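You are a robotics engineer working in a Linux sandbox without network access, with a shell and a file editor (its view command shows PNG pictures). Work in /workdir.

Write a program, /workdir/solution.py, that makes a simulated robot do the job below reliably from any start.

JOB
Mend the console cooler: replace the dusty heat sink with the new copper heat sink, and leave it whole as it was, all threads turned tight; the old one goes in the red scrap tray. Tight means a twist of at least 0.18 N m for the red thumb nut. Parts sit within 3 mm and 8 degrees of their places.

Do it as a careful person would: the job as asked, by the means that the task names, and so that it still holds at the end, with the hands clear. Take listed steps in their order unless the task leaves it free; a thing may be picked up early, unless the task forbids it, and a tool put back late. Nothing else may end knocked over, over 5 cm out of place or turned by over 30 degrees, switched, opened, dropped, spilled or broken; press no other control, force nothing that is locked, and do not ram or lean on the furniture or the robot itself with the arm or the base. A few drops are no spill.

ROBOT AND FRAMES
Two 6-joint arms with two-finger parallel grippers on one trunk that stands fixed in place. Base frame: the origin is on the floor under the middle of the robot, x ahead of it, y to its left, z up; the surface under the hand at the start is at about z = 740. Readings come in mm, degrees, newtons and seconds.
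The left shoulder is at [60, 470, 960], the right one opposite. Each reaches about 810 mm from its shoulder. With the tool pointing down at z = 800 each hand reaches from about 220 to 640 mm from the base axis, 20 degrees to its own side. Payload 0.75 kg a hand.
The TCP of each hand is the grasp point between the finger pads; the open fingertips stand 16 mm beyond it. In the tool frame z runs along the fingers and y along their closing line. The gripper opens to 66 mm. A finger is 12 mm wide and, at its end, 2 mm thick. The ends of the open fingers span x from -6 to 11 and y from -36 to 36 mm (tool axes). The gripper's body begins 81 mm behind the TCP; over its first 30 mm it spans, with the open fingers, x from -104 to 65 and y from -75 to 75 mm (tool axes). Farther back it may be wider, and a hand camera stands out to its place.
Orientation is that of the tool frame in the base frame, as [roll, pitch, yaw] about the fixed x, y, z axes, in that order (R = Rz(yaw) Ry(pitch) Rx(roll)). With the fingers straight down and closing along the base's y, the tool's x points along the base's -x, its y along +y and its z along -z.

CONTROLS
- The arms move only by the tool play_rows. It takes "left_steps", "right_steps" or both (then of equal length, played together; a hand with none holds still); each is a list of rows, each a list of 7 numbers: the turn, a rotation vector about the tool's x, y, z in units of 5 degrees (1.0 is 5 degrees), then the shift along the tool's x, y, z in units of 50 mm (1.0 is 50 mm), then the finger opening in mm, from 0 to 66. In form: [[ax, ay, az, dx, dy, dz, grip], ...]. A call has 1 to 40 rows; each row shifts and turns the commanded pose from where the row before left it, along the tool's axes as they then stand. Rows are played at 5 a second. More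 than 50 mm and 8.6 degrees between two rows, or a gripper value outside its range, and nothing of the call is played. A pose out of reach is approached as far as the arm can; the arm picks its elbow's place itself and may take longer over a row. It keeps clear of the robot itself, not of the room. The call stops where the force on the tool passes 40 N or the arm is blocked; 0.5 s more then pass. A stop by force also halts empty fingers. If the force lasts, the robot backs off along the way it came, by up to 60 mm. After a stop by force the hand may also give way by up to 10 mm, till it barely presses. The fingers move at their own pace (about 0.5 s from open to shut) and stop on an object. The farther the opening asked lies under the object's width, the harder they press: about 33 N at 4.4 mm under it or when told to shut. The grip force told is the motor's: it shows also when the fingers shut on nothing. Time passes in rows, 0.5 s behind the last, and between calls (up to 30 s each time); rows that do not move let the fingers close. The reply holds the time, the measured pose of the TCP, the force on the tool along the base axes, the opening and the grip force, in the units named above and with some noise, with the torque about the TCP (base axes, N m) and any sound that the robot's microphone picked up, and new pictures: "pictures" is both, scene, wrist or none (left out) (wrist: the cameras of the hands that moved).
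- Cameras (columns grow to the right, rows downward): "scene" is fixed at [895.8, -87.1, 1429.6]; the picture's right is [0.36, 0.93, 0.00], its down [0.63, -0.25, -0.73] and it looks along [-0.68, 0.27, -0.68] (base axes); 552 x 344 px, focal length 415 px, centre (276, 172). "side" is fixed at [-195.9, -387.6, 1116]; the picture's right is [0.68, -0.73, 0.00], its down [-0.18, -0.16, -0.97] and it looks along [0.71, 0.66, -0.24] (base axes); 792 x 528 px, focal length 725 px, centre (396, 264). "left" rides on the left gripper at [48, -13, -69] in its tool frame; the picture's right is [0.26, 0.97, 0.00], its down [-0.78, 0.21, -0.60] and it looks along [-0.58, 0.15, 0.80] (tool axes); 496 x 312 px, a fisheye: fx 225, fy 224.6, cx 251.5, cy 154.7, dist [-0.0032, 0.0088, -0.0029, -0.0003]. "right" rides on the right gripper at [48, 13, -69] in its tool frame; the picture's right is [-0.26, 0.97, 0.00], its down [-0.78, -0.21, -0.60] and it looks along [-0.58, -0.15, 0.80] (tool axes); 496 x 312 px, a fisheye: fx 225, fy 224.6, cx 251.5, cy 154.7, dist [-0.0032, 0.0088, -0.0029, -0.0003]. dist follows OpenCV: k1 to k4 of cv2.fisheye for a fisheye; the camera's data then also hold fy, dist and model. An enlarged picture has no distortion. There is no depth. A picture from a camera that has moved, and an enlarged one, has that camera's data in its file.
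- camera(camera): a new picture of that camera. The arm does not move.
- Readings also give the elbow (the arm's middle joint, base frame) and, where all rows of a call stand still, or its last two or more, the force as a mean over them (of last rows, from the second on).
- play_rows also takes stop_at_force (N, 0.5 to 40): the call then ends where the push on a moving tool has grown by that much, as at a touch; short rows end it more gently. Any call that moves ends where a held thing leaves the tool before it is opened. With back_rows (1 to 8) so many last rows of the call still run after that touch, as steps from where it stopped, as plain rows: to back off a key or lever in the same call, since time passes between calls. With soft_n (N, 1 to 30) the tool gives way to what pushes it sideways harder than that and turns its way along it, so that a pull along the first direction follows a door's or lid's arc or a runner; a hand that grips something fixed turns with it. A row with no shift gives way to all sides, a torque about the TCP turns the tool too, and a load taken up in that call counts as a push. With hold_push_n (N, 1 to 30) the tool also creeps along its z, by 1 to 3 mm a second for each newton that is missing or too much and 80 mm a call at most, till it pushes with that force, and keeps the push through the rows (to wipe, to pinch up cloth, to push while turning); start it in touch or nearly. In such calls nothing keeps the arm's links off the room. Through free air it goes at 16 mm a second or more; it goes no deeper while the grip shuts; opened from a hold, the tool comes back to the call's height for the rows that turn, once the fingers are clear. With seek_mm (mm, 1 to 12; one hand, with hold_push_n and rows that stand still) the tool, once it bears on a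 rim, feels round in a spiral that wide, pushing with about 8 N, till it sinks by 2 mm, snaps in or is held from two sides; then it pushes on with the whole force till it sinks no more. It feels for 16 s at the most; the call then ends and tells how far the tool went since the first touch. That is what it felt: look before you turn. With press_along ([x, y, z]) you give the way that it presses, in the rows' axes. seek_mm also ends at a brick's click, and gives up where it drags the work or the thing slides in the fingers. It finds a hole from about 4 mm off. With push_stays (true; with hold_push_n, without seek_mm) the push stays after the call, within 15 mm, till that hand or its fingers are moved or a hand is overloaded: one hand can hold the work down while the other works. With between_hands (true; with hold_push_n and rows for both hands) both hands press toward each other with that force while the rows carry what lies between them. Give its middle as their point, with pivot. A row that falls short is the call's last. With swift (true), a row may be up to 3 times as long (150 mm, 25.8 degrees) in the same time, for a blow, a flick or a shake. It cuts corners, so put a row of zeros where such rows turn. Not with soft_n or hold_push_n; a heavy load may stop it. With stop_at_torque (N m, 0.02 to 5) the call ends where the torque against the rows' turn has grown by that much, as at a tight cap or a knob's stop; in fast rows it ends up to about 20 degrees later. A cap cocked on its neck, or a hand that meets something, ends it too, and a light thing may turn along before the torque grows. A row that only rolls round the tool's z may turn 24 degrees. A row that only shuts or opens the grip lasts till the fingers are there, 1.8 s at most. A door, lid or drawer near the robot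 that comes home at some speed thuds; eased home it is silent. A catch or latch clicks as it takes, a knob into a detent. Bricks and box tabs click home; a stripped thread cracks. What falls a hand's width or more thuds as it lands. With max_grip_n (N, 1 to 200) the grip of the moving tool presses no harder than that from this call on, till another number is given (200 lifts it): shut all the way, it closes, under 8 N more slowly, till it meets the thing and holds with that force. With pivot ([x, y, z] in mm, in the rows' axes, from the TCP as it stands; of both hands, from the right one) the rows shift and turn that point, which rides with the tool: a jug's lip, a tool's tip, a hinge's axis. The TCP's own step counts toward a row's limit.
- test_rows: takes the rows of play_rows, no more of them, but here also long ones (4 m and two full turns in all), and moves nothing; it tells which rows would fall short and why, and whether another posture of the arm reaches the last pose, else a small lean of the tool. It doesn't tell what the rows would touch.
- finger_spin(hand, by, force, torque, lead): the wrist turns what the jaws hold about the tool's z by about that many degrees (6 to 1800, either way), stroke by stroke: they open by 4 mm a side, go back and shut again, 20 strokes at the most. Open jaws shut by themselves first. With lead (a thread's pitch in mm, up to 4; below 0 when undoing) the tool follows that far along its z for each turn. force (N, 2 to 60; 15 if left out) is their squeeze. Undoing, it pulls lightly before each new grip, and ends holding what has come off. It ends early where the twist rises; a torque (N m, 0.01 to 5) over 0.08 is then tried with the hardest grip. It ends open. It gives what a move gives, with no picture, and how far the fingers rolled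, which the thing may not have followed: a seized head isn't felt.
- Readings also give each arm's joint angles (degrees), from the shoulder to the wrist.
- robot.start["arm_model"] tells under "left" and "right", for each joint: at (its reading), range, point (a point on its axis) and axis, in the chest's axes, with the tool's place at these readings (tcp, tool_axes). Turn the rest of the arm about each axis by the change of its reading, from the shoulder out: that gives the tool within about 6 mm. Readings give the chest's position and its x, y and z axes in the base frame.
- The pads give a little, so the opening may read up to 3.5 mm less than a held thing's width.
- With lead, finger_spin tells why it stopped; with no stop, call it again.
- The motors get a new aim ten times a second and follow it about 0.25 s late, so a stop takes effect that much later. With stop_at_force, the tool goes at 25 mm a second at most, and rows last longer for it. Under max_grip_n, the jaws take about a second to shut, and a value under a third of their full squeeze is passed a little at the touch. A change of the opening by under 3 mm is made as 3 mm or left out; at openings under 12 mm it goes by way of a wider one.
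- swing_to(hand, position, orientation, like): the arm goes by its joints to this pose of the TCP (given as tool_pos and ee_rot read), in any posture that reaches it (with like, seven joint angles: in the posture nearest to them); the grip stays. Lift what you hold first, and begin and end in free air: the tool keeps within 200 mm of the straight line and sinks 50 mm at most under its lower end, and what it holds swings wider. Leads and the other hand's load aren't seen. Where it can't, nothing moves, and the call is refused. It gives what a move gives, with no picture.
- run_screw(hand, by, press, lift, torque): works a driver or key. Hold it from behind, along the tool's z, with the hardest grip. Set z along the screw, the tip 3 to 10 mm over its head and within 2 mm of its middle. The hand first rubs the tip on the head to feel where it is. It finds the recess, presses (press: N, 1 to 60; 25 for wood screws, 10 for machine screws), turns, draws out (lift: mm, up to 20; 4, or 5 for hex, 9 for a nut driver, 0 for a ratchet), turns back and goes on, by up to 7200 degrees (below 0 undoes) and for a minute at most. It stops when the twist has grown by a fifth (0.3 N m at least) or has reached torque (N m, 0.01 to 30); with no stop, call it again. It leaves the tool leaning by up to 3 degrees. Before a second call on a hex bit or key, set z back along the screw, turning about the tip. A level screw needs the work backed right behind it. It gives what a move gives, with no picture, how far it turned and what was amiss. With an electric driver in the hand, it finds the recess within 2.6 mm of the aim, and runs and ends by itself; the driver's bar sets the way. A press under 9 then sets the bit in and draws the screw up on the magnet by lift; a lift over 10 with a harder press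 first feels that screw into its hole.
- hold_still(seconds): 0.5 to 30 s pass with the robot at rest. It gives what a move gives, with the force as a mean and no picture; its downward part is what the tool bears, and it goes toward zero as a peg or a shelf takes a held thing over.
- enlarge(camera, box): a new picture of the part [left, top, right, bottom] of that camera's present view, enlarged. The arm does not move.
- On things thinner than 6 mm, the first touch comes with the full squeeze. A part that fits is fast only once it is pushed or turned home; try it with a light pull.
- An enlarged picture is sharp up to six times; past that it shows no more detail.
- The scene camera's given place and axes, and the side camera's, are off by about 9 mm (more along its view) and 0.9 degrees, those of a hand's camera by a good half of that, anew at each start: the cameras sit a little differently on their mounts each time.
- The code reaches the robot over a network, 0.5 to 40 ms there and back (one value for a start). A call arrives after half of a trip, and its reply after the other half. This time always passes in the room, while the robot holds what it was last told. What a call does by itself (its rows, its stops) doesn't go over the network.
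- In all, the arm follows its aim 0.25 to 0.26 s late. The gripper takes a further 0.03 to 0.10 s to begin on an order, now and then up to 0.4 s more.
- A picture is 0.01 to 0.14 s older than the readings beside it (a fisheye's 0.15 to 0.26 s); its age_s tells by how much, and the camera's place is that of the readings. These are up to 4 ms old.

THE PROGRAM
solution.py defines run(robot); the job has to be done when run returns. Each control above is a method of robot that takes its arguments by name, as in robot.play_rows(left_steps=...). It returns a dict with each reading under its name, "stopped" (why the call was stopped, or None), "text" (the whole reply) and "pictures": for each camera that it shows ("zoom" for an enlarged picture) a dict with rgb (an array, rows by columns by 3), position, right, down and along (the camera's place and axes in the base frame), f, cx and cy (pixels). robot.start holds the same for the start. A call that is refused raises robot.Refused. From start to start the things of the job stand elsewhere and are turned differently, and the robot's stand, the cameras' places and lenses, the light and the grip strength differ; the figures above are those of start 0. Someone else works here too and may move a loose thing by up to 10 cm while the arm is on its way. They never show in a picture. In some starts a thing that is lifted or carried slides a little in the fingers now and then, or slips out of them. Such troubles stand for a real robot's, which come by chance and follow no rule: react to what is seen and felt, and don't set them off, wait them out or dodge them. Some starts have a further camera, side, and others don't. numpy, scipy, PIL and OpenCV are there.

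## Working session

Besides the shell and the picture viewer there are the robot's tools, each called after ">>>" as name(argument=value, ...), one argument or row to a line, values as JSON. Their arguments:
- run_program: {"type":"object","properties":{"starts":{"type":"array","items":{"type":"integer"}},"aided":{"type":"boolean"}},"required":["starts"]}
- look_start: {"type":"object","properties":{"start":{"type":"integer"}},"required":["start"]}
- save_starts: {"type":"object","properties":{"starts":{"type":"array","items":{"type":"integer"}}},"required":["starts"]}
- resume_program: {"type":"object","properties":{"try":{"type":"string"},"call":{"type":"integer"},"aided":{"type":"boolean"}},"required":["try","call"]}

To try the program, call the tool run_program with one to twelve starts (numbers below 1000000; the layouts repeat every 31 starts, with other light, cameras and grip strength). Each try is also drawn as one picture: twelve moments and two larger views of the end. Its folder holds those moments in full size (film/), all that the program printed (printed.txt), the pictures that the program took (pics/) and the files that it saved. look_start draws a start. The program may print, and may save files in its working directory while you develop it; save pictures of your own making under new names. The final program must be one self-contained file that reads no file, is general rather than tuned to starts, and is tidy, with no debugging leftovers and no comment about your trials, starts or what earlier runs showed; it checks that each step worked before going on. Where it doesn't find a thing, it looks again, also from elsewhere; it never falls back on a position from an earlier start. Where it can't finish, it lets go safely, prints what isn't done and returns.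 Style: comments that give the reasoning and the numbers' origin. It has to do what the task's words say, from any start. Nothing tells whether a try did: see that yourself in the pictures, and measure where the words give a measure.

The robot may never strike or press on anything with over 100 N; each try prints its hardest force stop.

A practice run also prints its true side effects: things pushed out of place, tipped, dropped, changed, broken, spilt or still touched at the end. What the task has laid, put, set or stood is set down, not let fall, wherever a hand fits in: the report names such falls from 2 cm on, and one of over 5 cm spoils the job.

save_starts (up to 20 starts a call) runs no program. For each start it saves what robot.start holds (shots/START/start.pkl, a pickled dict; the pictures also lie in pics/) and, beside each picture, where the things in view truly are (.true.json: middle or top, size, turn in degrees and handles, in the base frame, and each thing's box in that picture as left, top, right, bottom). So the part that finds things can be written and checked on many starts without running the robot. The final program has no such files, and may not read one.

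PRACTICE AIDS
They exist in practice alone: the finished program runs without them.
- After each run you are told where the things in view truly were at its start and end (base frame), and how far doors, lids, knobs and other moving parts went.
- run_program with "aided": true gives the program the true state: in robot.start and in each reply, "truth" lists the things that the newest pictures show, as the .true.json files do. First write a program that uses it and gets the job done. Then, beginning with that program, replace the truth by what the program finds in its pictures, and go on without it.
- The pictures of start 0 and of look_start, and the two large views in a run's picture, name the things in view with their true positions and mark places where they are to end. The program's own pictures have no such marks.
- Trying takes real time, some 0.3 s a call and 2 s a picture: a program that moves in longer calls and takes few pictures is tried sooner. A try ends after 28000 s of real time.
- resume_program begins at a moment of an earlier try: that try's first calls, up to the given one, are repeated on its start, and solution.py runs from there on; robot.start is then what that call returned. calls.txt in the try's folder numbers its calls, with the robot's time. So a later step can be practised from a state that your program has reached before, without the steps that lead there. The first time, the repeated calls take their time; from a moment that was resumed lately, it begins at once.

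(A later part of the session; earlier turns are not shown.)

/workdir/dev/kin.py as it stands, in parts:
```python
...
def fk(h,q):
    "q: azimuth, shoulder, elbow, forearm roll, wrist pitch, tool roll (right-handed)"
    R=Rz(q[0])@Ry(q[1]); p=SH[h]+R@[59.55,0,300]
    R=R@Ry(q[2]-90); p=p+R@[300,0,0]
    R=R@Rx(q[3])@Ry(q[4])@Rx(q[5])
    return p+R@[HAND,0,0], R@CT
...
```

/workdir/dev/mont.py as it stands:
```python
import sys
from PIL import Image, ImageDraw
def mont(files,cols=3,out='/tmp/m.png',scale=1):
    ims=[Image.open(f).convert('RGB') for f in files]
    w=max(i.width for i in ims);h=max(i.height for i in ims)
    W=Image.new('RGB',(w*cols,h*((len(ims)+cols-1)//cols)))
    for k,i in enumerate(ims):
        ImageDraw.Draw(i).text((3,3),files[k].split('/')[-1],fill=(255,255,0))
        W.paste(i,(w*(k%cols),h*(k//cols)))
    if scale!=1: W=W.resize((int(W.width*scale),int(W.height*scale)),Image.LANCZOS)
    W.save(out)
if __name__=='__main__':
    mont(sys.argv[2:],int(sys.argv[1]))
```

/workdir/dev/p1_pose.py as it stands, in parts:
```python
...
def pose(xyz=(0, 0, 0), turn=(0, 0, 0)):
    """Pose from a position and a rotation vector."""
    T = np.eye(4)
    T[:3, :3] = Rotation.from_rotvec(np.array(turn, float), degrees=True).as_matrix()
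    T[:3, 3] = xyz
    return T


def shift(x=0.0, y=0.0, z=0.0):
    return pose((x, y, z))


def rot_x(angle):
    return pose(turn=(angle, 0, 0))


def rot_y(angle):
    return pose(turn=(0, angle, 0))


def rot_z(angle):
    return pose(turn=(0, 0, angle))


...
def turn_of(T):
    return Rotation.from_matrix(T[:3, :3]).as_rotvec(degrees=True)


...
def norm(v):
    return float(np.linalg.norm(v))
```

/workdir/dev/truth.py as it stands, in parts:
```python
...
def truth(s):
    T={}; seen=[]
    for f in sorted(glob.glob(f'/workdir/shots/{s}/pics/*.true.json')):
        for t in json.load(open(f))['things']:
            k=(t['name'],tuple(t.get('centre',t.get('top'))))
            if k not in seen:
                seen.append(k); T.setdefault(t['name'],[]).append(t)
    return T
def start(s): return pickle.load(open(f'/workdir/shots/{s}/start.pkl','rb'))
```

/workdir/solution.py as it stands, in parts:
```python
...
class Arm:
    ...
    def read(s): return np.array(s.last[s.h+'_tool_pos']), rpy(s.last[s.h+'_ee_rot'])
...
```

```bash
cd /workdir; cat dev/p3_models.py dev/p4_fit.py dev/v.py dev/kin.py dev/lib0.py
```

```text
G=dict(pcb=15.,rim=19.,rimw=4.,chipz=16.,chipy=-57.,portz=24.,porty0=53.,porty1=69.,portw=18.,portx0=48.,portx1=75.,capz=24.,capr=4.,capx=85.5,c1=25.,c2=-30.,c3=-45.,c4=30.,c5=15.,c6=-45.,
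 stud=47.5,studr=3.,studz=98.,tipr=1.8,sock=30.,sockz=25.,pcbx=200.,pcby=150.,pcbc=-5.,rimx=216.,rimy=166.,chipw=14.,chiph=10.)
def console_shape(G=G):
    s = Shape(3.0)
    s.outline(rect(0, G['pcbc'], G['pcbx'], G['pcby']), G['pcb'])
    s.outline(rect(0, -5, G['rimx'], G['rimy']), G['rim'])
    s.outline(rect(0, -5, G['rimx']-2*G['rimw'], G['rimy']-2*G['rimw']), G['rim'])
    for wall in (rect(0, -86, 216, 4), rect(0, 76, 216, 4), rect(106, -5, 4, 166), rect(-106, -5, 4, 166)):
        s.block(wall, 0, G['rim']-0.2)
    for x in (-30, -10, 10, 30):
        s.outline(rect(x, G['chipy'], G['chipw'], G['chiph']), G['chipz'])
    for x in (-G['portx1'], -G['portx0'], G['portx0'], G['portx1']):
        r=rect(x, (G['porty0']+G['porty1'])/2, G['portw'], G['porty1']-G['porty0'])
        s.outline(r, G['portz'])
        s.block(r, G['pcb'], G['portz'])
    for x, y in ((-1, 'c1'), (-1, 'c2'), (-1, 'c3'), (1, 'c4'), (1, 'c5'), (1, 'c6')):
        s.circle(x*G['capx'], G[y], G['capz'], G['capr'])
        s.block(ngon(x*G['capx'], G[y], G['capr']), G['pcb'], G['capz'])
    return s
def stack_shape():
    s=Shape(3.0)
    s.block(rect(0,0,60,60),15,25); s.block(rect(0,0,54,54),25,63); s.block(rect(0,0,50,50),63,78); s.block(rect(0,0,115,20),51,63); s.block(rect(0,0,118,16),78,87)
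    for x in (-47.5,47.5): s.block(ngon(x,0,14),87,102); s.block(ngon(x,0,3),15,87)
    return s
def fingers_shape(opening):
    s=Shape(3.0)
    for side in (1,-1):
        s.solid([(x,side*(opening/2+y),z) for z,xs,ys in ((16,(-6,6),(0,2)),(-50,(-15,15),(0,30)),(-80,(-15,15),(0,30))) for x in xs for y in ys])
    return s

# ---------------------------------------------------------------------------
# Pictures, and fitting a shape's edges to them
# ---------------------------------------------------------------------------

class View:
    """One picture with its lens. Camera axes: x right, y down, z along the view."""

    def __init__(self, picture):
        self.rgb = np.asarray(picture['rgb'])[..., :3]
        self.f, self.centre = picture['f'], np.array([picture['cx'], picture['cy']]) - 0.5
        self.dist = picture.get('dist')
        self.told = np.eye(4)
        self.told[:3, :3] = Rotation.from_matrix(
            np.c_[picture['right'], picture['down'], picture['along']]).as_matrix()
        self.told[:3, 3] = picture['position']
        self.smooth = cv2.GaussianBlur(self.rgb.astype(np.float32), (0, 0), 0.6)

    def project(self, points):
        if self.dist is None:
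            return self.centre + self.f * points[..., :2] / np.maximum(points[..., 2:], 1e-3)
        side = np.maximum(np.hypot(points[..., 0], points[..., 1]), 1e-9)
        angle = np.arctan2(side, points[..., 2])
        radius = angle * (1 + sum(k * angle ** (2 * i + 2) for i, k in enumerate(self.dist)))
        return self.centre + self.f * points[..., :2] * (radius / side)[..., None]

    def rays(self, pixels):
        flat = (np.asarray(pixels, float) - self.centre) / self.f
        if self.dist is None:
            return np.concatenate([flat, np.ones_like(flat[..., :1])], -1)
        radius = np.maximum(np.linalg.norm(flat, axis=-1, keepdims=True), 1e-9)
        angle = radius / (1 + sum(k * radius ** (2 * i + 2) for i, k in enumerate(self.dist)))
        return np.concatenate([flat / radius * np.sin(angle), np.cos(angle)], -1)

    def shows(self, points, margin=4):
        pixels = self.project(points)
        size = np.array(self.rgb.shape[1::-1])
        return (points[..., 2] > 5) & ((pixels > margin) & (pixels < size - 1 - margin)).all(-1)


def sample(image, pixels):
    pixels = pixels.astype(np.float32)
    return cv2.remap(image, pixels[..., 0], pixels[..., 1], cv2.INTER_LINEAR,
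                     borderMode=cv2.BORDER_REPLICATE)


def seen_edges(view, shape, T, others):
    """The shape's edge points and tangents that the view shows, in camera axes."""
    eye = inv(T)[:3, 3]
    points, tangents = shape.edges_from(eye)
    keep = view.shows(apply(T, points)) & ~shape.hides(eye, points, -0.15)
    points = apply(T, points)
    for other, place, grow in others:
        back = inv(place)
        keep &= ~other.hides(back[:3, 3], apply(back, points), grow)
    return points[keep], tangents[keep] @ T[:3, :3].T, keep


class Crossings:
    """The picture's edges along the normals of a shape's projected edge points."""

    STEP = 0.5      # pixels between samples of a normal

    def __init__(self, view, points, tangents, frame, reach):
        pixels = view.project(points)
        along = view.project(points + 0.05 * tangents) - pixels
        along /= np.maximum(np.linalg.norm(along, axis=1, keepdims=True), 1e-9)
        normal = along[:, ::-1] * (1, -1)
        # Pixels that each point moves along its normal per mm or degree of the frame.
        moves = [np.tile(axis, (len(points), 1)) for axis in frame[:3, :3].T]
        moves += [np.cross(np.radians(axis), points - frame[:3, 3]) for axis in frame[:3, :3].T]
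        self.slope = np.stack([((view.project(points + 0.02 * m) - pixels) * normal).sum(1) / 0.02
                               for m in moves], 1)
        self.offsets = np.arange(-reach, reach + 0.1, self.STEP)
        lines = pixels[:, None] + self.offsets[None, :, None] * normal[:, None]
        profile = sum(sample(view.smooth, lines + t * along[:, None]) for t in range(-2, 3)) / 5
        change = np.linalg.norm(ndimage.gaussian_filter1d(profile, 1.3, axis=1, order=1), axis=2)
        change /= self.STEP
        left, mid, right = change[:, :-2], change[:, 1:-1], change[:, 2:]
        peak = (mid > left) & (mid >= right)
        fine = 0.5 * (left - right) / np.minimum(left - 2 * mid + right, -1e-9)
        self.where = self.offsets[1:-1] + self.STEP * np.clip(fine, -0.5, 0.5)
        # Contrast is taken relative to the brightness, so that dark parts count as well. Grain
        # gives about 0.01 a pixel, a clear edge 0.1 and more.
        contrast = mid / (profile[:, 1:-1].mean(2) + 40)
        self.strength = np.where(peak, contrast ** 2 / (contrast ** 2 + 0.04 ** 2), 0)
        self.pixels, self.normal = pixels, normal

    def scores(self, steps, width):
        """How well the edges agree after each of the steps, blurred by width pixels."""
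        table = self.strength.copy()
        for k in range(1, int(2.5 * width / self.STEP) + 1):
            faded = self.strength * np.exp(-0.5 * (k * self.STEP / width) ** 2)
            table[:, k:] = np.maximum(table[:, k:], faded[:, :-k])
            table[:, :-k] = np.maximum(table[:, :-k], faded[:, k:])
        table[:, 0] = table[:, -1] = 0
        column = np.rint((steps @ self.slope.T - self.offsets[1]) / self.STEP).astype(int)
        return table[np.arange(len(table)), np.clip(column, 0, table.shape[1] - 1)].sum(1)

    def nearest(self, step, width):
        """For each point its best edge near where the step takes it, and that edge's weight."""
        miss = self.where - (self.slope @ step)[:, None]
        weight = self.strength * np.exp(-0.5 * (miss / width) ** 2)
        rows, best = np.arange(len(miss)), weight.argmax(1)
        return self.where[rows, best], weight[rows, best]


class Fit:
    """A fitted pose, the share of its seen edges that were found, and its spread."""

    def __init__(self, T, share=0.0, count=0, spread=None):
        self.T, self.share, self.count, self.spread = T, share, count, spread


def fit_shape(view, shape, guess, frame, sigma, others=()):
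    """Pose of the shape in camera axes.

    The guess is taken to be off by sigma: three shifts along, and three turns about, the
    axes of frame. Others lists (shape, pose, grow) of what may stand in front. A random
    search on ever sharper edges finds the right neighbourhood, weighted least squares
    does the rest.
    """
    sigma = np.asarray(sigma, float)
    random = np.random.default_rng(0)
    total = np.zeros(6)

    def placed(step):
        return frame @ pose(step[:3], step[3:]) @ inv(frame) @ guess

    def look(reach):
        points, tangents, _ = seen_edges(view, shape, placed(total), others)
        if len(points) < 12:
            return None
        return Crossings(view, points, tangents, frame @ shift(*total[:3]), reach)

    def settle(edges, step, widths):
        for width in widths:
            where, weight = edges.nearest(step, width)
            # Neighbouring points err together, so each counts as if off by 1.5 pixels.
            weighted = edges.slope.T * weight / 1.5 ** 2
            hessian = weighted @ edges.slope + np.diag(sigma ** -2)
            step = np.linalg.solve(hessian, weighted @ where - total / sigma ** 2)
        return step, hessian, weight

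    edges = look(2)
    if edges is None:
        return Fit(guess)
    blur = float(np.median(np.linalg.norm(edges.slope * sigma, axis=1)))
    for share in (1.0, 0.4):
        edges = look(np.clip(3.5 * blur * share, 6, 70))
        if edges is None:
            return Fit(guess)
        scatter, steps = sigma * share, np.zeros((1, 6))
        width = max(0.35 * blur * share, 1.0)
        while True:
            steps = np.vstack([steps, steps[random.integers(len(steps), size=1500)]
                               + scatter * random.normal(size=(1500, 6))])
            score = edges.scores(steps, width) - (((total + steps) / sigma) ** 2).sum(1)
            steps = steps[np.argsort(-score)[:40]]
            if width <= 1.0:
                break
            width, scatter = max(0.65 * width, 1.0), 0.55 * scatter
        steps = np.array([settle(edges, s, (2.5, 1.8, 1.3, 1.0))[0] for s in steps[::4]])
        total = total + steps[np.argmax(
            edges.scores(steps, 0.9) - (((total + steps) / sigma) ** 2).sum(1))]
    for _ in range(2):
        edges = look(5)
        if edges is None:
            return Fit(guess)
        step, hessian, weight = settle(edges, np.zeros(6), (1.2, 1.0, 0.9, 0.9))
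        total = total + step
    return Fit(placed(total), float(weight.mean()), len(weight),
               np.sqrt(np.diag(np.linalg.inv(hessian))))

import pickle,sys,glob,json,os
for _f in sorted(glob.glob('/workdir/dev/p[0-5]_*.py')): exec(compile(open(_f).read(),_f,'exec'))
np.set_printoptions(precision=2,suppress=True,linewidth=170)
def reading(r,h):
    T=np.eye(4); T[:3,:3]=Rotation.from_euler('xyz',r[h+'_ee_rot'],degrees=True).as_matrix(); T[:3,3]=r[h+'_tool_pos']; return T
def draw(view,items,scale=2,img=None):
    im=cv2.resize(view.rgb[...,::-1],None,fx=scale,fy=scale,interpolation=cv2.INTER_CUBIC) if img is None else img
    for (shape,T,others),col in zip(items,[(0,255,0),(255,0,255),(0,255,255),(255,255,0),(0,128,255),(255,128,0),(0,0,255)]*3):
        p,t,_=seen_edges(view,shape,T,others)
        for u in view.project(p): cv2.circle(im,tuple(np.rint(((u+.5)*scale-.5)*16).astype(int)),14,col,-1,cv2.LINE_AA,4)
    return im
def grid(ims,cols,out='/tmp/m.png'):
    h=max(i.shape[0] for i in ims); w=max(i.shape[1] for i in ims)
    W=np.zeros((h*((len(ims)+cols-1)//cols),w*cols,3),np.uint8)
    for k,i in enumerate(ims): W[h*(k//cols):h*(k//cols)+i.shape[0],w*(k%cols):w*(k%cols)+i.shape[1]]=i
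    cv2.imwrite(out,W)
import numpy as np
from scipy.spatial.transform import Rotation as Rot
def Rx(a): c,s=np.cos(np.radians(a)),np.sin(np.radians(a)); return np.array([[1,0,0],[0,c,-s],[0,s,c]])
def Ry(a): c,s=np.cos(np.radians(a)),np.sin(np.radians(a)); return np.array([[c,0,s],[0,1,0],[-s,0,c]])
def Rz(a): c,s=np.cos(np.radians(a)),np.sin(np.radians(a)); return np.array([[c,-s,0],[s,c,0],[0,0,1]])
SH={'left':np.array([60,470,960.]),'right':np.array([60,-470,960.])}
CT=np.array([[0,0,1.],[0,1,0],[-1,0,0]])
HAND=199.7
def fk(h,q):
    "q: azimuth, shoulder, elbow, forearm roll, wrist pitch, tool roll (right-handed)"
    R=Rz(q[0])@Ry(q[1]); p=SH[h]+R@[59.55,0,300]
    R=R@Ry(q[2]-90); p=p+R@[300,0,0]
    R=R@Rx(q[3])@Ry(q[4])@Rx(q[5])
    return p+R@[HAND,0,0], R@CT
def ik(h,p,R):
    w=p-HAND*R[:,2]-SH[h]
    a=np.degrees(np.arctan2(w[1],w[0])); r=np.hypot(w[0],w[1]); d=np.linalg.norm(w)
    U=np.hypot(59.55,300); off=np.degrees(np.arctan2(59.55,300))
    bend=np.degrees(np.arccos(np.clip((d*d-U*U-300**2)/(2*U*300),-1,1)))
    lift=np.degrees(np.arccos(np.clip((d*d+U*U-300**2)/(2*U*d),-1,1)))
    q2=np.degrees(np.arctan2(r,w[2]))-lift-off; q4=bend+off
    M=(Rz(a)@Ry(q2+q4-90)).T@R@CT.T
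    e=Rot.from_matrix(M).as_euler('XYX',degrees=True)
    return np.array([a,q2,q4,*e])
def qread(h,j):
    s=1 if h=='right' else -1
    return np.array([s*j[0],j[1],j[3],s*j[4],j[5],s*j[6]])
if __name__=='__main__':
    from truth import *
    np.set_printoptions(precision=2,suppress=True)
    for s in range(6):
        st=start(s)
        for h in SH:
            m=st['arm_model'][h]; q=qread(h,m['at']); p,R=fk(h,q)
            Rr=Rot.from_euler('xyz',st[h+'_ee_rot'],degrees=True).as_matrix()
            print(h,p-st[h+'_tool_pos'],p-m['tcp']-[0,0,960],np.degrees(Rot.from_matrix(R@Rr.T).as_rotvec()),ik(h,np.array(st[h+'_tool_pos']),Rr)-q)
import numpy as np, cv2, pickle, time
from scipy.spatial.transform import Rotation as Rot
np.set_printoptions(precision=2, suppress=True, linewidth=160)
def rpy(a): return Rot.from_euler('xyz', a, degrees=True).as_matrix()
def down(yaw): return rpy([180,0,180+yaw])
def rv(R): return np.degrees(Rot.from_matrix(R).as_rotvec())
class Arm:
    def __init__(s, robot, h):
        s.r=robot; s.h=h; s.last=robot.start; s.cp,s.cR=s.read(); s.grip=min(66,s.last[h+'_opening'])
    def read(s): return np.array(s.last[s.h+'_tool_pos']), rpy(s.last[s.h+'_ee_rot'])
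    def rows(s,p,R,step=30,grip=None,n=None):
        if grip is not None: s.grip=grip
        w=Rot.from_matrix(s.cR.T@R).as_rotvec()
        n=n or int(max(1,np.ceil(np.linalg.norm(p-s.cp)/step),np.ceil(np.degrees(np.linalg.norm(w))/8)))
        out=[];d=(p-s.cp)/n;Rc=s.cR
        for i in range(n):
            out.append([*map(float,np.degrees(w)/n/5),*map(float,Rc.T@d/50),float(s.grip)])
            Rc=Rc@Rot.from_rotvec(w/n).as_matrix()
        s.cp,s.cR=np.array(p,float),R
        return out
    def go(s,p,R,step=30,grip=None,still=0,**k):
        rows=s.rows(np.array(p,float),R,step,grip)+[[0,0,0,0,0,0,float(s.grip)]]*still
        for i in range(0,len(rows),40):
            s.last=s.r.play_rows(**{s.h+'_steps':rows[i:i+40]},**k)
        s.report(); return s.last
    def report(s,tag=''):
        p,R=s.read()
        print(tag,'t',s.last['time'],'cmd',s.cp,'read-cmd',p-s.cp,'rot',rv(R@s.cR.T),'F',s.last[s.h+'_force'],'T',s.last[s.h+'_wrist_torque'],'open',s.last[s.h+'_opening'],s.last[s.h+'_gripper_force'],'stop',s.last['stopped'])
```

```bash
cd /workdir; cat dev/g7.py dev/g5.py dev/g4.py dev/bundle.py; cat solution.py | tail -40; python3 -c "
import json;print(json.dumps(json.load(open('shots/0/pics/000_scene.true.json')) if __import__('os').path.exists('shots/0/pics/000_scene.true.json') else 0)[:3000])"; ls shots/0 shots/0/pics; cat dev/truth.py
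```

```text
from bundle import *
import functools
HE=pickle.load(open('/tmp/he.pkl','rb')); obs=[]
F=dict(x0=0.5,x1=10.,xa=-12.,t=1.5,xb=13.,yb=16.,xc=15.,y0=0.,ya=0.,xh0=11.5,yh=3.,xh1=15.,xe=12.,ye=10.)
def mk(o):
    def make(F):
        s=Shape(1.0)
        for sd in (1,-1):
            P=lambda x,y,z:(x,sd*(o/2+F['y0']+y),z)
            s.line(P(F['x0'],0,16),P(F['x0']+(F['xa']-F['x0']),F['ya'],-34))
            s.line(P(F['x0'],0,16),P(F['x1'],0,16))
            s.line(P(F['x1'],F['t'],16),P(F['xb'],F['yb'],-14))
            s.solid([P(F['x0'],0,16),P(F['x1'],0,16),P(F['x1'],F['t'],16),P(F['x0'],F['t'],16),P(F['xa'],F['ya'],-34),P(F['xc'],F['ya'],-34),P(F['xb'],F['yb'],-14),P(F['x0'],F['yb'],-14)])
        return s
    return make
for run in ('005_start0','006_start1','006_start4'):
  log=pickle.load(open(f'../runs/{run}/log.pkl','rb'))
  for i,r in enumerate([r for r in log if r['tag']=='finger']):
    v=View(r['pictures']['zoom']); o=(66,45,25)[i//2]
    obs.append(dict(view=v,T=inv(HE[run]),others=[],k=run,make=mk(o),run=run))
keys=['x0','x1','xa','t','xb','yb','y0','ya']
for w in (6,5,4,3,2,1.5,1.2,1.0): F=bundle(obs,None,F,keys,width=w,posesig=(1e-4,1e-4,1,1e-4,1e-4,.2),iters=3,prior=dict(y0=1e-3))
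for o in obs[::6]: print(o['run'],six(inv(o['T'])@inv(HE[o['run']])))
print([round(o['res'][1].mean(),2) for o in obs])
def bright(v): 
    im=cv2.resize(v.rgb[...,::-1],None,fx=1.3,fy=1.3,interpolation=cv2.INTER_CUBIC); return np.clip((im/200.)**0.6*255,0,255).astype(np.uint8)
grid([draw(o['view'],[(o['make'](F),o['T'],[])],1.3,bright(o['view'])) for o in [obs[i] for i in (0,5,6,11,12,15)]],3)
from v import *
from scipy.optimize import least_squares
D=pickle.load(open('/tmp/roll.pkl','rb')); HE={}
for run in ('005_start0','006_start1','006_start4'):
    d=[x for x in D if x[0]==run]
    M0=pose(*np.split(np.mean([six(inv(t)@told) for _,T,t,C,told in d],0),2))
    def res(x):
        M=pose((x[0],x[1],0),(x[2],x[3],0))@M0; out=[]
        for _,T,t,C,told in d:
            true=C@inv(T)@inv(M)
            pred=shift(*x[4:7])@shift(*t[:3,3])@pose(turn=x[7:10])@shift(*-t[:3,3])@t
            out+=list(six(inv(pred)@true)*[1,1,1,3,3,3])
        return np.array(out)
    x=least_squares(res,np.zeros(10)).x
    print(run,x); print(res(x).reshape(-1,6)/[1,1,1,3,3,3])
    HE[run]=pose((x[0],x[1],0),(x[2],x[3],0))@M0; print(HE[run][:3,3])
pickle.dump(HE,open('/tmp/he.pkl','wb'))
from bundle import *
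con=console_shape(); st=stack_shape(); obs=[]
for run in ('005_start0','006_start1','006_start4'):
  log=pickle.load(open(f'../runs/{run}/log.pkl','rb'))
  for r in log:
    if r['tag']!='roll': continue
    h=r['h']; C=pose((*r['C'][0][:2],752),(0,0,r['C'][1]))
    v=View(r['pictures']['zoom']); tool=reading(r['read'],h)
    T=inv(v.told)@C; fr=inv(v.told)@shift(*tool[:3,3])
    for sg in ([8,8,8,2.5,2.5,2.5],[3,3,3,1,1,1]):
        oth=[(st,T,1.0),(fingers_shape(66),inv(v.told)@tool,8)]
        f=fit_shape(v,con,T,fr,sg,oth); T=f.T
    print(run,'%.2f'%f.share,f.count)
    obs.append(dict(view=v,T=T,others=oth,tool=tool,C=C,run=run))
keys=[k for k in G if k not in ('stud','studr','studz','tipr','sock','sockz','pcb','pcbx')]
G2=G
for w in (2,1.5,1.2,1.0): G2=bundle(obs,console_shape,G2,keys,width=w)
pickle.dump([(o['run'],o['T'],o['tool'],o['C'],o['view'].told) for o in obs],open('/tmp/roll.pkl','wb'))
for o in obs:
    true=o['C']@inv(o['T'])@inv(o['view'].told)@o['tool']; tool=o['tool']
    print(o['run'],'%.2f'%o['res'][1].mean(),'tool err',true[:3,3]-tool[:3,3],turn_of(true@inv(tool)))
grid([draw(o['view'],[(console_shape(G2),o['T'],o['others'])],1.3) for o in obs[6:18:2]],3)
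from v import *
def bundle(obs,make,G,keys,iters=4,prior=None,width=1.2,posesig=(5,5,5,3,3,3),verbose=True):
    """obs: list of dict(view,T,others,[frame],[pose index 'k'],[make]); refines G[keys] and the poses."""
    G=dict(G); G0=dict(G)
    ks=sorted({o.get('k',i) for i,o in enumerate(obs)},key=str)
    n=len(keys); N=n+6*len(ks)
    for it in range(iters):
        H=np.zeros((N,N)); b=np.zeros(N); shares=[]; cache={}
        for i,o in enumerate(obs):
            mk=o.get('make',make)
            if mk not in cache: cache[mk]=(mk(G),[mk({**G,k:G[k]+1e-3}) for k in keys])
            s,sk=cache[mk]
            v,T=o['view'],o['T']; p,t,keep=seen_edges(v,s,T,o['others'])
            fr=o.get('frame',T); o['fr']=fr
            if len(p)<5: continue
            c=Crossings(v,p,t,fr,8)
            J=np.zeros((len(p),N)); eye=inv(T)[:3,3]
            for j,s2 in enumerate(sk):
                p2=s2.edges_from(eye)[0]
                if len(p2)==len(keep): J[:,j]=((v.project(apply(T,p2[keep]))-c.pixels)*c.normal).sum(1)/1e-3
            a=n+6*ks.index(o.get('k',i)); J[:,a:a+6]=c.slope
            wh,w=c.nearest(np.zeros(6),width); shares.append(w.mean()); o['res']=(wh,w,p,keep)
            H+=J.T*w@J; b+=J.T*w@wh
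        ps=np.array([1/(prior or {}).get(k,3.)**2 for k in keys]+[1/x**2 for x in posesig]*len(ks))
        H+=np.diag(ps); b[:n]-=ps[:n]*[G[k]-G0[k] for k in keys]
        d=np.linalg.solve(H,b)
        for j,k in enumerate(keys): G[k]+=d[j]
        for i,o in enumerate(obs):
            a=n+6*ks.index(o.get('k',i)); o['T']=o['fr']@pose(d[a:a+3],d[a+3:a+6])@inv(o['fr'])@o['T']
    sd=np.sqrt(np.diag(np.linalg.inv(H)))
    if verbose: print('share %.3f'%np.mean(shares),', '.join('%s=%.2f(%.2f)'%(k,G[k],sd[j]) for j,k in enumerate(keys)))
    return G
    def rows(s,p,R,step=30,grip=None,n=None):
        if grip is not None: s.grip=grip
        w=Rot.from_matrix(s.cR.T@R).as_rotvec()
        n=n or int(max(1,np.ceil(np.linalg.norm(p-s.cp)/step),np.ceil(np.degrees(np.linalg.norm(w))/8)))
        out=[];d=(p-s.cp)/n;Rc=s.cR
        for i in range(n):
            out.append([*map(float,np.degrees(w)/n/5),*map(float,Rc.T@d/50),float(s.grip)])
            Rc=Rc@Rot.from_rotvec(w/n).as_matrix()
        s.cp,s.cR=np.array(p,float),R
        return out
    def go(s,p,R,step=30,grip=None,still=0,**k):
        rows=s.rows(np.array(p,float),R,step,grip)+[[0,0,0,0,0,0,float(s.grip)]]*still
        for i in range(0,len(rows),40):
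            s.last=s.r.play_rows(**{s.h+'_steps':rows[i:i+40]},**k)
        s.report(); return s.last
    def report(s,tag=''):
        p,R=s.read()
        print(tag,'t',s.last['time'],'cmd',s.cp,'read-cmd',p-s.cp,'rot',rv(R@s.cR.T),'F',s.last[s.h+'_force'],'T',s.last[s.h+'_wrist_torque'],'open',s.last[s.h+'_opening'],s.last[s.h+'_gripper_force'],'stop',s.last['stopped'])
def run(robot):
    log=[]
    T={t['name']:t for t in robot.start['truth']}
    c=np.array(T['clamp bar']['centre']); yaw=T['clamp bar']['yaw']+90
    h='left' if c[1]>0 else 'right'; o='right' if h=='left' else 'left'
    A=Arm(robot,o); L=Arm(robot,h)
    A.go([300,-300 if o=='right' else 300,1000],down(0))
    def shot(tag,boxes):
        L.last=robot.hold_still(seconds=1.0)
        for b in boxes:
            r=robot.enlarge(camera=h,box=list(b)); r['tag']=tag; r['h']=h; r['C']=(c,yaw-90); r['read']={k:v for k,v in L.last.items() if k!='pictures'}; log.append(r)
    for y in (-100,-60,-20,20,60,100):
        L.go([c[0],c[1],940],down(yaw+y),still=2)
        shot('roll',([110,0,390,170],))
    L.go([c[0],c[1],940],down(yaw),still=2)
    if h=='left': L.go([300,230,850],down(yaw+90),still=2)
    else: L.go([260,-230,850],down(yaw-90),still=2)
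    for g in (66,45,25):
        L.go(L.cp,L.cR,grip=g,still=3)
        shot('finger',([110,40,390,312],[150,70,350,190]))
    pickle.dump(log,open('log.pkl','wb'))
    print('done')
{"time_s": 0.0, "things": [{"name": "open games console", "centre": [369.0, 101.0, 801.0], "size": [216.0, 166.0, 98.0], "yaw": -86.0, "tilt": 0, "foot_top_z": [752.0, 850.0], "box": [204, 181, 333, 278]}, {"name": "copper heat sink", "centre": [449.0, -75.0, 768.0], "size": [54.0, 54.0, 32.0], "yaw": -17.0, "tilt": 0, "foot_top_z": [752.0, 784.0], "box": [174, 265, 208, 302]}, {"name": "blue air collar", "centre": [374.0, 102.0, 813.0], "size": [115.0, 54.0, 20.0], "yaw": -86.0, "tilt": 0, "foot_top_z": [803.0, 823.0], "box": [239, 200, 296, 228]}, {"name": "processor fan", "centre": [374.0, 102.0, 822.0], "size": [50.0, 50.0, 15.0], "yaw": -86.0, "tilt": 0, "foot_top_z": [815.0, 830.0], "box": [251, 194, 285, 224]}, {"name": "clamp bar", "centre": [374.0, 102.0, 834.0], "size": [118.0, 16.0, 9.0], "yaw": -86.0, "tilt": 0, "foot_top_z": [830.0, 839.0], "box": [238, 194, 296, 218]}, {"name": "red thumb nut", "centre": [371.0, 149.0, 846.0], "size": [28.0, 28.0, 15.0], "yaw": -86.0, "tilt": 0, "foot_top_z": [839.0, 854.0], "box": [283, 185, 297, 198]}, {"name": "red thumb nut", "centre": [377.0, 54.0, 846.0], "size": [28.0, 28.0, 15.0], "yaw": -86.0, "tilt": 0, "foot_top_z": [839.0, 854.0], "box": [237, 200, 252, 214]}, {"name": "dusty heat sink", "centre": [374.0, 102.0, 787.0], "size": [54.0, 54.0, 32.0], "yaw": -86.0, "tilt": 0, "foot_top_z": [771.0, 803.0], "box": [253, 211, 286, 238]}, {"name": "scrap tray", "top": [416.0, 305.0, 756.0], "size": [94.0, 94.0], "yaw": -91.0}, {"name": "beige job board", "centre": [356.0, 62.0, 746.0], "size": [620.0, 240.0, 12.0], "yaw": -91.0, "tilt": 0,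 "foot_top_z": [740.0, 752.0], "box": [89, 161, 407, 335]}, {"name": "console cooler leaflet", "centre": [635.0, 13.0, 873.0], "size": [420.0, 193.0, 265.0], "yaw": -102.0, "tilt": 0, "foot_top_z": [740.0, 1005.0], "box": [108, 290, 462, 344]}, {"name": "red scrap tray", "centre": [416.0, 305.0, 766.0], "size": [100.0, 100.0, 28.0], "yaw": -91.0, "tilt": 0, "foot_top_z": [752.0, 780.0], "box": [334, 188, 398, 240]}]}
shots/0:
pics
start.pkl

shots/0/pics:
000_left.json
000_left.png
000_left.true.json
000_right.json
000_right.png
000_right.true.json
000_scene.json
000_scene.png
000_scene.true.json
000_side.json
000_side.png
000_side.true.json
import json,pickle,glob,numpy as np
def truth(s):
    T={}; seen=[]
    for f in sorted(glob.glob(f'/workdir/shots/{s}/pics/*.true.json')):
        for t in json.load(open(f))['things']:
            k=(t['name'],tuple(t.get('centre',t.get('top'))))
            if k not in seen:
                seen.append(k); T.setdefault(t['name'],[]).append(t)
    return T
def start(s): return pickle.load(open(f'/workdir/shots/{s}/start.pkl','rb'))
```

View /workdir/start0/pics/000_scene.png

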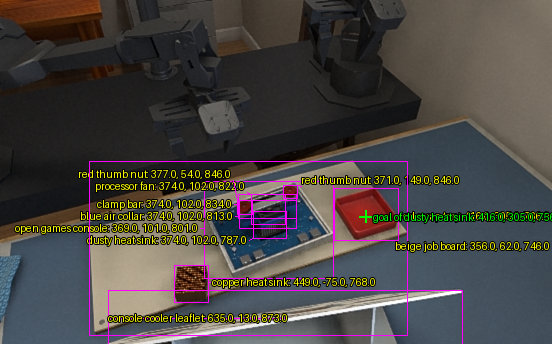

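View /workdir/start0/pics/000_side.png

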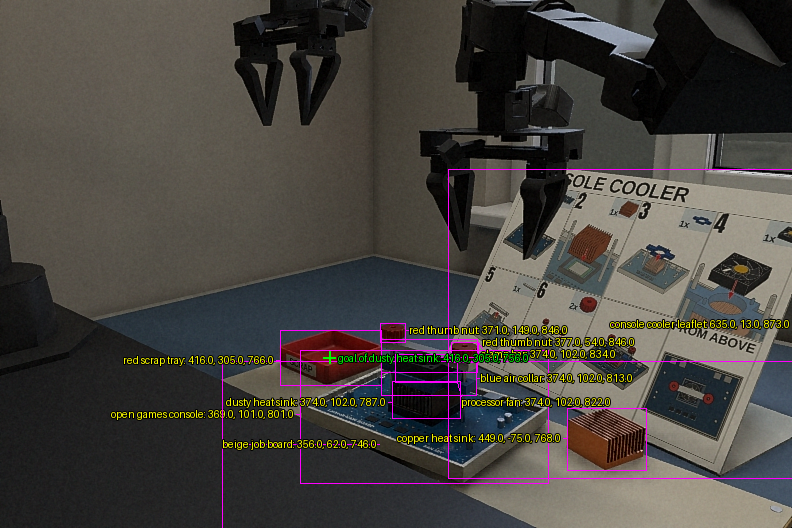

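```bash
cd /workdir/dev; cat > reach2.py <<'E'
from truth import *
L=np.array([60,470]);R=np.array([60,-470])
for s in range(31):
    T=truth(s); g=lambda n,i=0:np.array(T[n][i]['centre'][:2])
    d=lambda p:'(%4d,%4d) L%3d R%3d'%(*p,np.linalg.norm(p-L),np.linalg.norm(p-R))
    b=T['beige job board'][0]
    print('%2d'%s,'brd(%4d,%4d)%5d'%(*b['centre'][:2],b['yaw']),'| con',d(g('clamp bar')),'%4d'%T['clamp bar'][0]['yaw'],'| cu',d(g('copper heat sink')),'| tray',d(g('red scrap tray')))
E
python3 reach2.py; python3 mont.py 3 ../shots/{1,3,18,5,2,13}/pics/000_scene.png
```

```text
 0 brd( 356,  62)  -91 | con ( 374, 102) L483 R652  -86 | cu ( 449, -75) L669 R554 | tray ( 416, 305) L392 R852
 1 brd( 354,-130) -138 | con ( 396,-121) L679 R484 -140 | cu ( 290,-320) L822 R274 | tray ( 571,  -6) L698 R690
 2 brd( 375,   3)  -96 | con ( 360,  -2) L559 R555  -91 | cu ( 398,-171) L724 R451 | tray ( 455, 241) L456 R813
 3 brd( 418,-193) -140 | con ( 433,-164) L735 R482 -146 | cu ( 322,-398) L906 R271 | tray ( 641, -77) L797 R701
 4 brd( 382,  22)  -90 | con ( 380,  59) L520 R618  -79 | cu ( 458,-110) L703 R536 | tray ( 438, 266) L429 R827
 5 brd( 321,-184) -133 | con ( 362,-131) L672 R454 -133 | cu ( 273,-431) L925 R216 | tray ( 529, -43) L695 R634
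 6 brd( 360,-144) -136 | con ( 357,-163) L699 R427 -142 | cu ( 266,-387) L881 R222 | tray ( 574, -12) L704 R688
 7 brd( 352,-153) -132 | con ( 390,-130) L684 R473 -125 | cu ( 297,-288) L794 R298 | tray ( 558,  -9) L690 R678
 8 brd( 383,-181) -132 | con ( 374,-174) L716 R431 -124 | cu ( 293,-453) L951 R233 | tray ( 588, -36) L731 R683
 9 brd( 379,   8)  -85 | con ( 381,  66) L516 R624  -82 | cu ( 484,-102) L712 R561 | tray ( 411, 257) L410 R807
10 brd( 333,-150) -139 | con ( 384,-132) L683 R468 -135 | cu ( 295,-289) L794 R296 | tray ( 554, -32) L704 R660
11 brd( 385,  17)  -95 | con ( 377,   6) L561 R571 -105 | cu ( 493,-239) L830 R490 | tray ( 461, 256) L454 R829
12 brd( 355,  34)  -95 | con ( 346,  63) L497 R604  -90 | cu ( 446,-211) L782 R464 | tray ( 431, 273) L420 R830
13 brd( 368,  53)  -92 | con ( 369, 103) L479 R651  -94 | cu ( 377, -57) L614 R520 | tray ( 429, 297) L407 R851
14 brd( 369,  17)  -88 | con ( 365,  48) L520 R601 -102 | cu ( 444,-132) L714 R511 | tray ( 416, 264) L411 R815
15 brd( 361,  34)  -96 | con ( 364,  80) L494 R628  -88 | cu ( 435,-125) L703 R509 | tray ( 440, 272) L428 R833
16 brd( 365,  11)  -84 | con ( 383,  38) L539 R601  -87 | cu ( 473,-139) L735 R529 | tray ( 396, 260) L396 R803
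17 brd( 340,-169) -135 | con ( 365,-138) L680 R450 -133 | cu ( 258,-270) L766 R281 | tray ( 553, -36) L706 R656
18 brd( 459,  56)  -91 | con ( 460,  58) L574 R662  -86 | cu ( 534,-162) L790 R565 | tray ( 517, 301) L487 R896
19 brd( 399,  47)  -90 | con ( 392,  86) L507 R647  -97 | cu ( 528,-213) L827 R533 | tray ( 453, 292) L431 R857
20 brd( 347, -18)  -92 | con ( 371,  26) L542 R585  -94 | cu ( 431,-177) L745 R472 | tray ( 411, 225) L428 R778
21 brd( 357,  -1)  -91 | con ( 373,  25) L544 R585  -94 | cu ( 356,-146) L683 R438 | tray ( 416, 243) L422 R796
22 brd( 367,  36)  -89 | con ( 362,  28) L535 R582  -87 | cu ( 464,-182) L767 R496 | tray ( 420, 281) L406 R832
23 brd( 388,  59)  -95 | con ( 378,  37) L537 R598  -87 | cu ( 484,-210) L801 R497 | tray ( 464, 298) L439 R867
24 brd( 364,  61)  -91 | con ( 358,  69) L499 R615  -89 | cu ( 473, -93) L698 R559 | tray ( 425, 304) L400 R855
25 brd( 331,-181) -134 | con ( 355,-136) L673 R445 -138 | cu ( 244,-445) L933 R185 | tray ( 540, -41) L701 R643
26 brd( 384,  87)  -92 | con ( 366,  72) L502 R622  -84 | cu ( 471,-107) L708 R548 | tray ( 449, 329) L413 R888
27 brd( 348,  -8)  -89 | con ( 349, -25) L573 R530  -94 | cu ( 445,-221) L791 R458 | tray ( 398, 238) L409 R784
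28 brd( 388,  26)  -86 | con ( 376,  29) L542 R590  -94 | cu ( 500,-135) L748 R553 | tray ( 424, 274) L413 R828
29 brd( 381,  29)  -86 | con ( 375,  24) L546 R585  -97 | cu ( 453,-146) L730 R509 | tray ( 418, 278) L406 R829
30 brd( 406,-116) -126 | con ( 409,-122) L687 R492 -114 | cu ( 354,-321) L843 R329 | tray ( 595,  49) L680 R745
```

View /tmp/m.png

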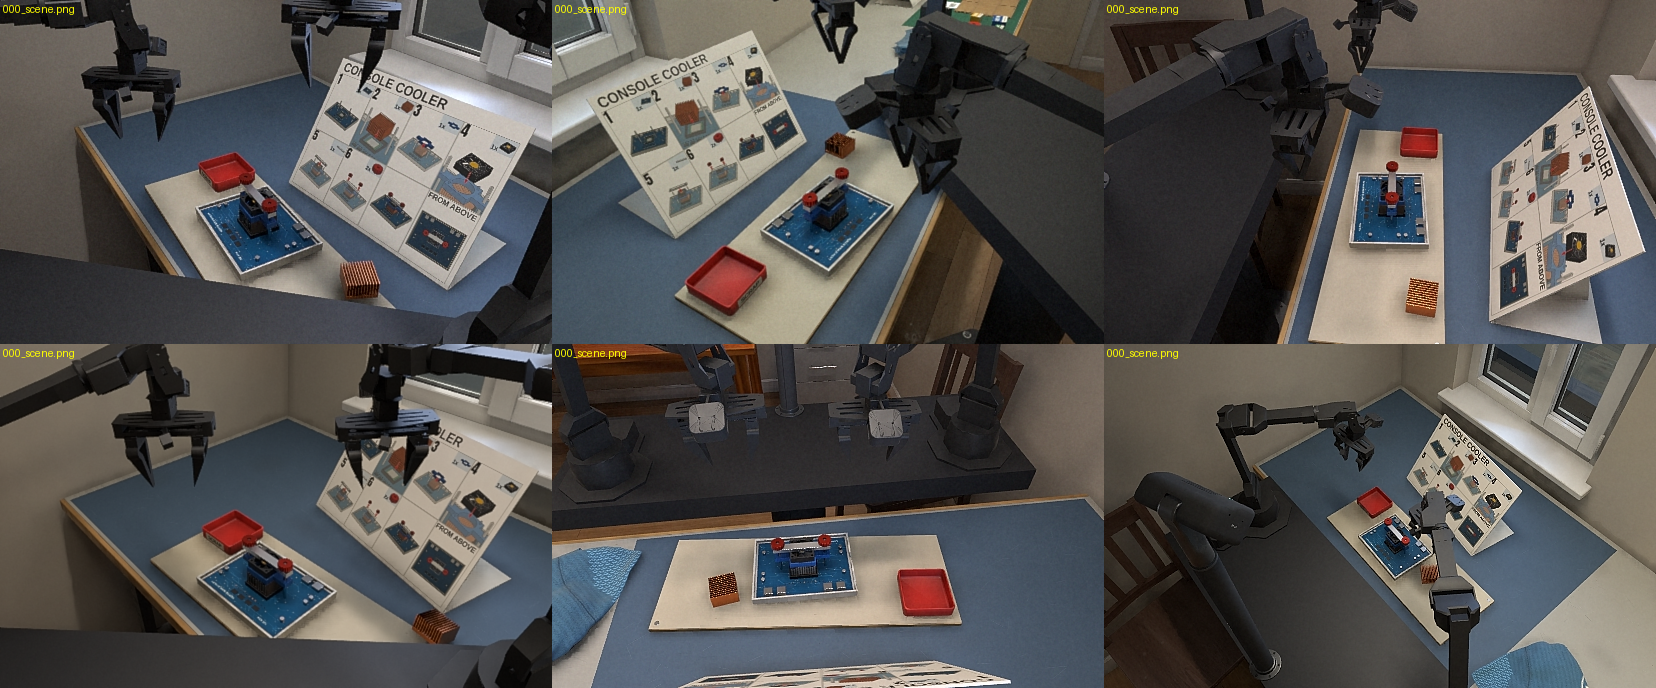

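```bash
cd /workdir; cut -c1-200 runs/004_start0/printed.txt | head -90
```

```text
 t 2.8 cmd [ 300. -300. 1000.] read-cmd [ 1.4  1.6 -0.5] rot [ 0.5 -0.  -0.2] F [5.3, 4.4, 1.1] T [0.09, -0.25, 0.01] open 66.0 0.0 stop None
 t 5.3 cmd [400.  90. 980.] read-cmd [ 2.4  2.4 -0.5] rot [ 0.1   0.01 -0.3 ] F [-9.5, 10.7, -5.0] T [-0.24, -0.06, 0.0] open 66.0 0.1 stop None
 t 7.5 cmd [400.  90. 980.] read-cmd [ 2.1  2.1 -0.4] rot [0.14 0.01 0.4 ] F [-5.0, 5.5, -1.2] T [-0.1, -0.05, 0.0] open 66.0 0.1 stop None
 t 9.6 cmd [400.  90. 980.] read-cmd [ 1.6  1.8 -0.4] rot [0.09 0.11 0.5 ] F [-4.2, 5.7, -1.6] T [-0.07, -0.07, 0.0] open 66.0 0.1 stop None
 t 11.0 cmd [380. 102. 930.] read-cmd [ 1.3 -2.  -7.1] rot [0.85 0.76 0.11] F [9.8, -10.9, 0.7] T [0.18, 0.19, -0.01] open 66.0 0.2 stop None
 t 14.3 cmd [400. 102. 930.] read-cmd [-1.8 -1.   1.4] rot [ 0.11 -0.09 -0.2 ] F [-8.2, 9.8, -2.7] T [-0.19, -0.12, 0.01] open 66.0 0.1 stop None
 t 17.7 cmd [380. 102. 930.] read-cmd [ 2.5  0.  -9.6] rot [ 0.76  0.55 -0.1 ] F [9.1, -10.1, -0.7] T [0.07, 0.13, 0.0] open 66.0 0.0 stop None
 t 23.3 cmd [374. 102. 920.] read-cmd [ 1.8  0.5 -6.8] rot [0.77 0.46 0.4 ] F [7.4, -7.8, -0.6] T [0.1, 0.12, -0.01] open 66.0 0.1 stop None
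q0 [-49.53  28.09  76.77   0.    75.14  36.47]
done
```

```bash
cd /workdir/dev; cat > p5_kin.py <<'E'


# ---------------------------------------------------------------------------
# The arms' geometry (lengths and ranges as robot.start["arm_model"] gives them)
# ---------------------------------------------------------------------------

SHOULDER = {'left': np.array([60.0, 470.0, 960.0]), 'right': np.array([60.0, -470.0, 960.0])}
UPPER_ARM, ELBOW_OFFSET, FOREARM, HAND = 300.0, 59.55, 300.0, 199.7


def forward(side, q):
    """Tool pose for azimuth, shoulder, elbow, forearm roll, wrist pitch and tool roll."""
    T = shift(*SHOULDER[side]) @ rot_z(q[0]) @ rot_y(q[1]) @ shift(ELBOW_OFFSET, 0, UPPER_ARM)
    T = T @ rot_y(q[2] - 90) @ shift(FOREARM) @ rot_x(q[3]) @ rot_y(q[4]) @ rot_x(q[5])
    return T @ shift(HAND) @ rot_y(90)


def wrist_of(side, T):
    return T[:3, 3] - HAND * T[:3, 2] - SHOULDER[side]


def joints(side, T):
    """The joint angles, elbow up, that give the tool pose T."""
    wrist = wrist_of(side, T)
    upper, span = np.hypot(ELBOW_OFFSET, UPPER_ARM), norm(wrist)

    def angle(a, b, opposite):
        return np.degrees(np.arccos(np.clip((a * a + b * b - opposite ** 2) / (2 * a * b), -1, 1)))

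    crank = np.degrees(np.arctan2(ELBOW_OFFSET, UPPER_ARM))
    azimuth = np.degrees(np.arctan2(wrist[1], wrist[0]))
    shoulder = np.degrees(np.arccos(wrist[2] / span)) - angle(span, upper, FOREARM) - crank
    elbow = 180 - angle(upper, FOREARM, span) + crank
    rest = inv(rot_z(azimuth) @ rot_y(shoulder + elbow - 90)) @ T @ rot_y(-90)
    return np.array([azimuth, shoulder, elbow,
                     *Rotation.from_matrix(rest[:3, :3]).as_euler('XYX', degrees=True)])


def jacobian(side, q):
    """Shift (mm) and turn (degrees) of the TCP, in base axes, per degree of each joint."""
    here, columns = forward(side, q), []
    for step in 0.01 * np.eye(6):
        there = forward(side, q + step)
        columns.append(np.r_[there[:3, 3] - here[:3, 3], turn_of(there @ inv(here))] / 0.01)
    return np.array(columns).T


def between(A, B, share):
    """The pose that share of the way from A to B."""
    T = A @ pose(turn=share * turn_of(inv(A) @ B))
    T[:3, 3] = A[:3, 3] + share * (B[:3, 3] - A[:3, 3])
    return T
E
cat > x_log.py <<'E'

import pickle, time
np.set_printoptions(precision=2, suppress=True, linewidth=170)
LOG=[]
class Spy:
    "dev only: records every call"
    def __init__(s,robot): s.r=robot; s.start=robot.start; s.Refused=robot.Refused; s.note={}
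    def __getattr__(s,n):
        f=getattr(s.r,n)
        def g(**k):
            out=f(**k); LOG.append(dict(call=n,args=k,out=out,**s.note)); return out
        return g
def dump(): pickle.dump(LOG,open('log.pkl','wb'))
def reading(r,h):
    T=np.eye(4); T[:3,:3]=Rotation.from_euler('xyz',r[h+'_ee_rot'],degrees=True).as_matrix(); T[:3,3]=r[h+'_tool_pos']; return T
E
cat > e1.py <<'E'
LO=np.array([-.25,-.3,-.7,.05,-.15,-.3]); HI=np.array([.25,1.35,.1,.6,.5,.3])
class A0:
    def __init__(s,robot,h):
        s.r=robot; s.h=h; s.cmd=reading(robot.start,h); s.take(robot.start); s.grip=66.; s.lo=LO.copy(); s.hi=HI.copy()
    def take(s,r): s.last=r; s.read=reading(r,s.h); s.q=joints(s.h,s.read)
    def play(s,poses,still=0,**k):
        rows=[]
        for P in poses:
            d=six(inv(s.cmd)@P); n=int(max(1,np.ceil(norm(d[:3])/49),np.ceil(norm(d[3:])/8.5))); A=s.cmd
            for i in range(n):
                Q=between(A,P,(i+1)/n); d=six(inv(s.cmd)@Q); rows.append([*map(float,d[3:]/5),*map(float,d[:3]/50),s.grip]); s.cmd=Q
        rows+=[[0,0,0,0,0,0,s.grip]]*still
        for i in range(0,len(rows),40):
            s.r.note=dict(s.r.note,h=s.h,cmd=s.cmd.copy(),final=i+40>=len(rows))
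            s.take(s.r.play_rows(**{s.h+'_steps':rows[i:i+40]},**k))
    def go(s,T,step=35,comp=True,still=1,**k):
        q1=joints(s.h,T); n=int(max(1,np.ceil(norm(T[:3,3]-s.read[:3,3])/step),np.ceil(np.abs(q1-s.q).max()/7)))
        A=s.read@rot_z(-s.q[5]); B=T@rot_z(-q1[5]); qp=s.q; off=s.q-joints(s.h,s.cmd); poses=[]
        for i in range(1,n+1):
            q=joints(s.h,between(A,B,i/n)); q[5]+=s.q[5]+(q1[5]-s.q[5])*i/n
            off=np.where(q-qp>0.02,s.lo,np.where(q-qp<-0.02,s.hi,off)); dq=q-qp; qp=q
            poses.append(forward(s.h,q-off*comp))
        q0=s.q; s.play(poses,still,**k)
        e=s.q-joints(s.h,s.cmd)
        s.r.note['want']=T; LOG[-1]['want']=T; LOG[-1]['dq']=dq
        return e,dq,s.q-q0
def down(p,yaw): return shift(*p)@rot_z(yaw)@rot_y(180)
def run(robot):
    robot=Spy(robot)
    T={t['name']:t for t in robot.start['truth']}
    c=np.array(T['clamp bar']['centre']); yaw=T['clamp bar']['yaw']+90
    h='left' if c[1]>0 else 'right'; o='right' if h=='left' else 'left'
    O=A0(robot,o); A=A0(robot,h); C=pose((*c[:2],752),(0,0,yaw-90))
    O.go(down([300,-400 if o=='right' else 400,1000],0))
    def shot(tag,box):
        robot.note=dict(tag=tag,h=h,C=C,read={k:v for k,v in A.last.items() if k not in('pictures','truth')},cmd=A.cmd.copy())
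        robot.enlarge(camera=h,box=list(box)); robot.note={}
    P=down([300,230,850],yaw+90) if h=='left' else down([260,-230,850],yaw-90)
    A.go(shift(z=80)@P); A.go(P)
    print(A.last['text'])
    for g in (66.,40.,15.):
        A.grip=g; A.play([],4); shot('finger',[130,50,370,290])
    A.grip=66.
    A.go(shift(z=100)@P)
    rng=np.random.default_rng(1); n=0
    while n<24:
        W=down([c[0]+rng.uniform(-150,110),c[1]+rng.uniform(-170,170),rng.uniform(890,1000)],0)
        d=c[:2]-W[:2,3]; yw=np.degrees(np.arctan2(d[1],d[0]))+rng.uniform(-25,25)
        W=down(W[:3,3],yw)@rot_y(rng.uniform(-25,10)*(n%2))@rot_x(rng.uniform(-15,15)*(n%2))
        if norm(wrist_of(h,W))>590 or abs(joints(h,W)[5])>165: continue
        n+=1
        e,dq,_=A.go(W,still=2); print('big',six(inv(W)@A.read),'e',e,'dq',np.sign(dq))
        A.take(robot.hold_still(seconds=.5)); shot('pose',[90,0,402,312])
    W=down([c[0],c[1],900],yaw); A.go(W)
    for k in range(30):
        W=shift(*rng.normal(size=3)*(1,3,8)[k%3])@down([c[0],c[1],900],yaw)
        for j in range(2):
            e,dq,mv=A.go(W); print('small',j,A.read[:3,3]-W[:3,3],'e',e,'dq',dq,'mv',mv)
    dump()
E
cat > mk.sh <<'E'
#!/bin/bash
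# mk.sh files... : concatenates the solution's pieces and the extra files
cd /workdir/dev; cat p[0-9]_*.py "$@" > ../solution.py; python3 -m py_compile ../solution.py && wc -l ../solution.py
E
chmod +x mk.sh; ./mk.sh x_log.py e1.py; python3 -c "
from v import *
import kin
q=np.array([-40,20,70,3,80,30.]); T=forward('left',q); p,R=kin.fk('left',q); print(T[:3,3]-p,np.abs(T[:3,:3]-R).max(),joints('left',T))
print(rot_y(180))"
```

```text
493 ../solution.py
[-0.  0.  0.] 4.440892098500626e-16 [-40.  20.  70.   3.  80.  30.]
[[-1.  0.  0.  0.]
 [ 0.  1.  0.  0.]
 [-0.  0. -1.  0.]
 [ 0.  0.  0.  1.]]
```

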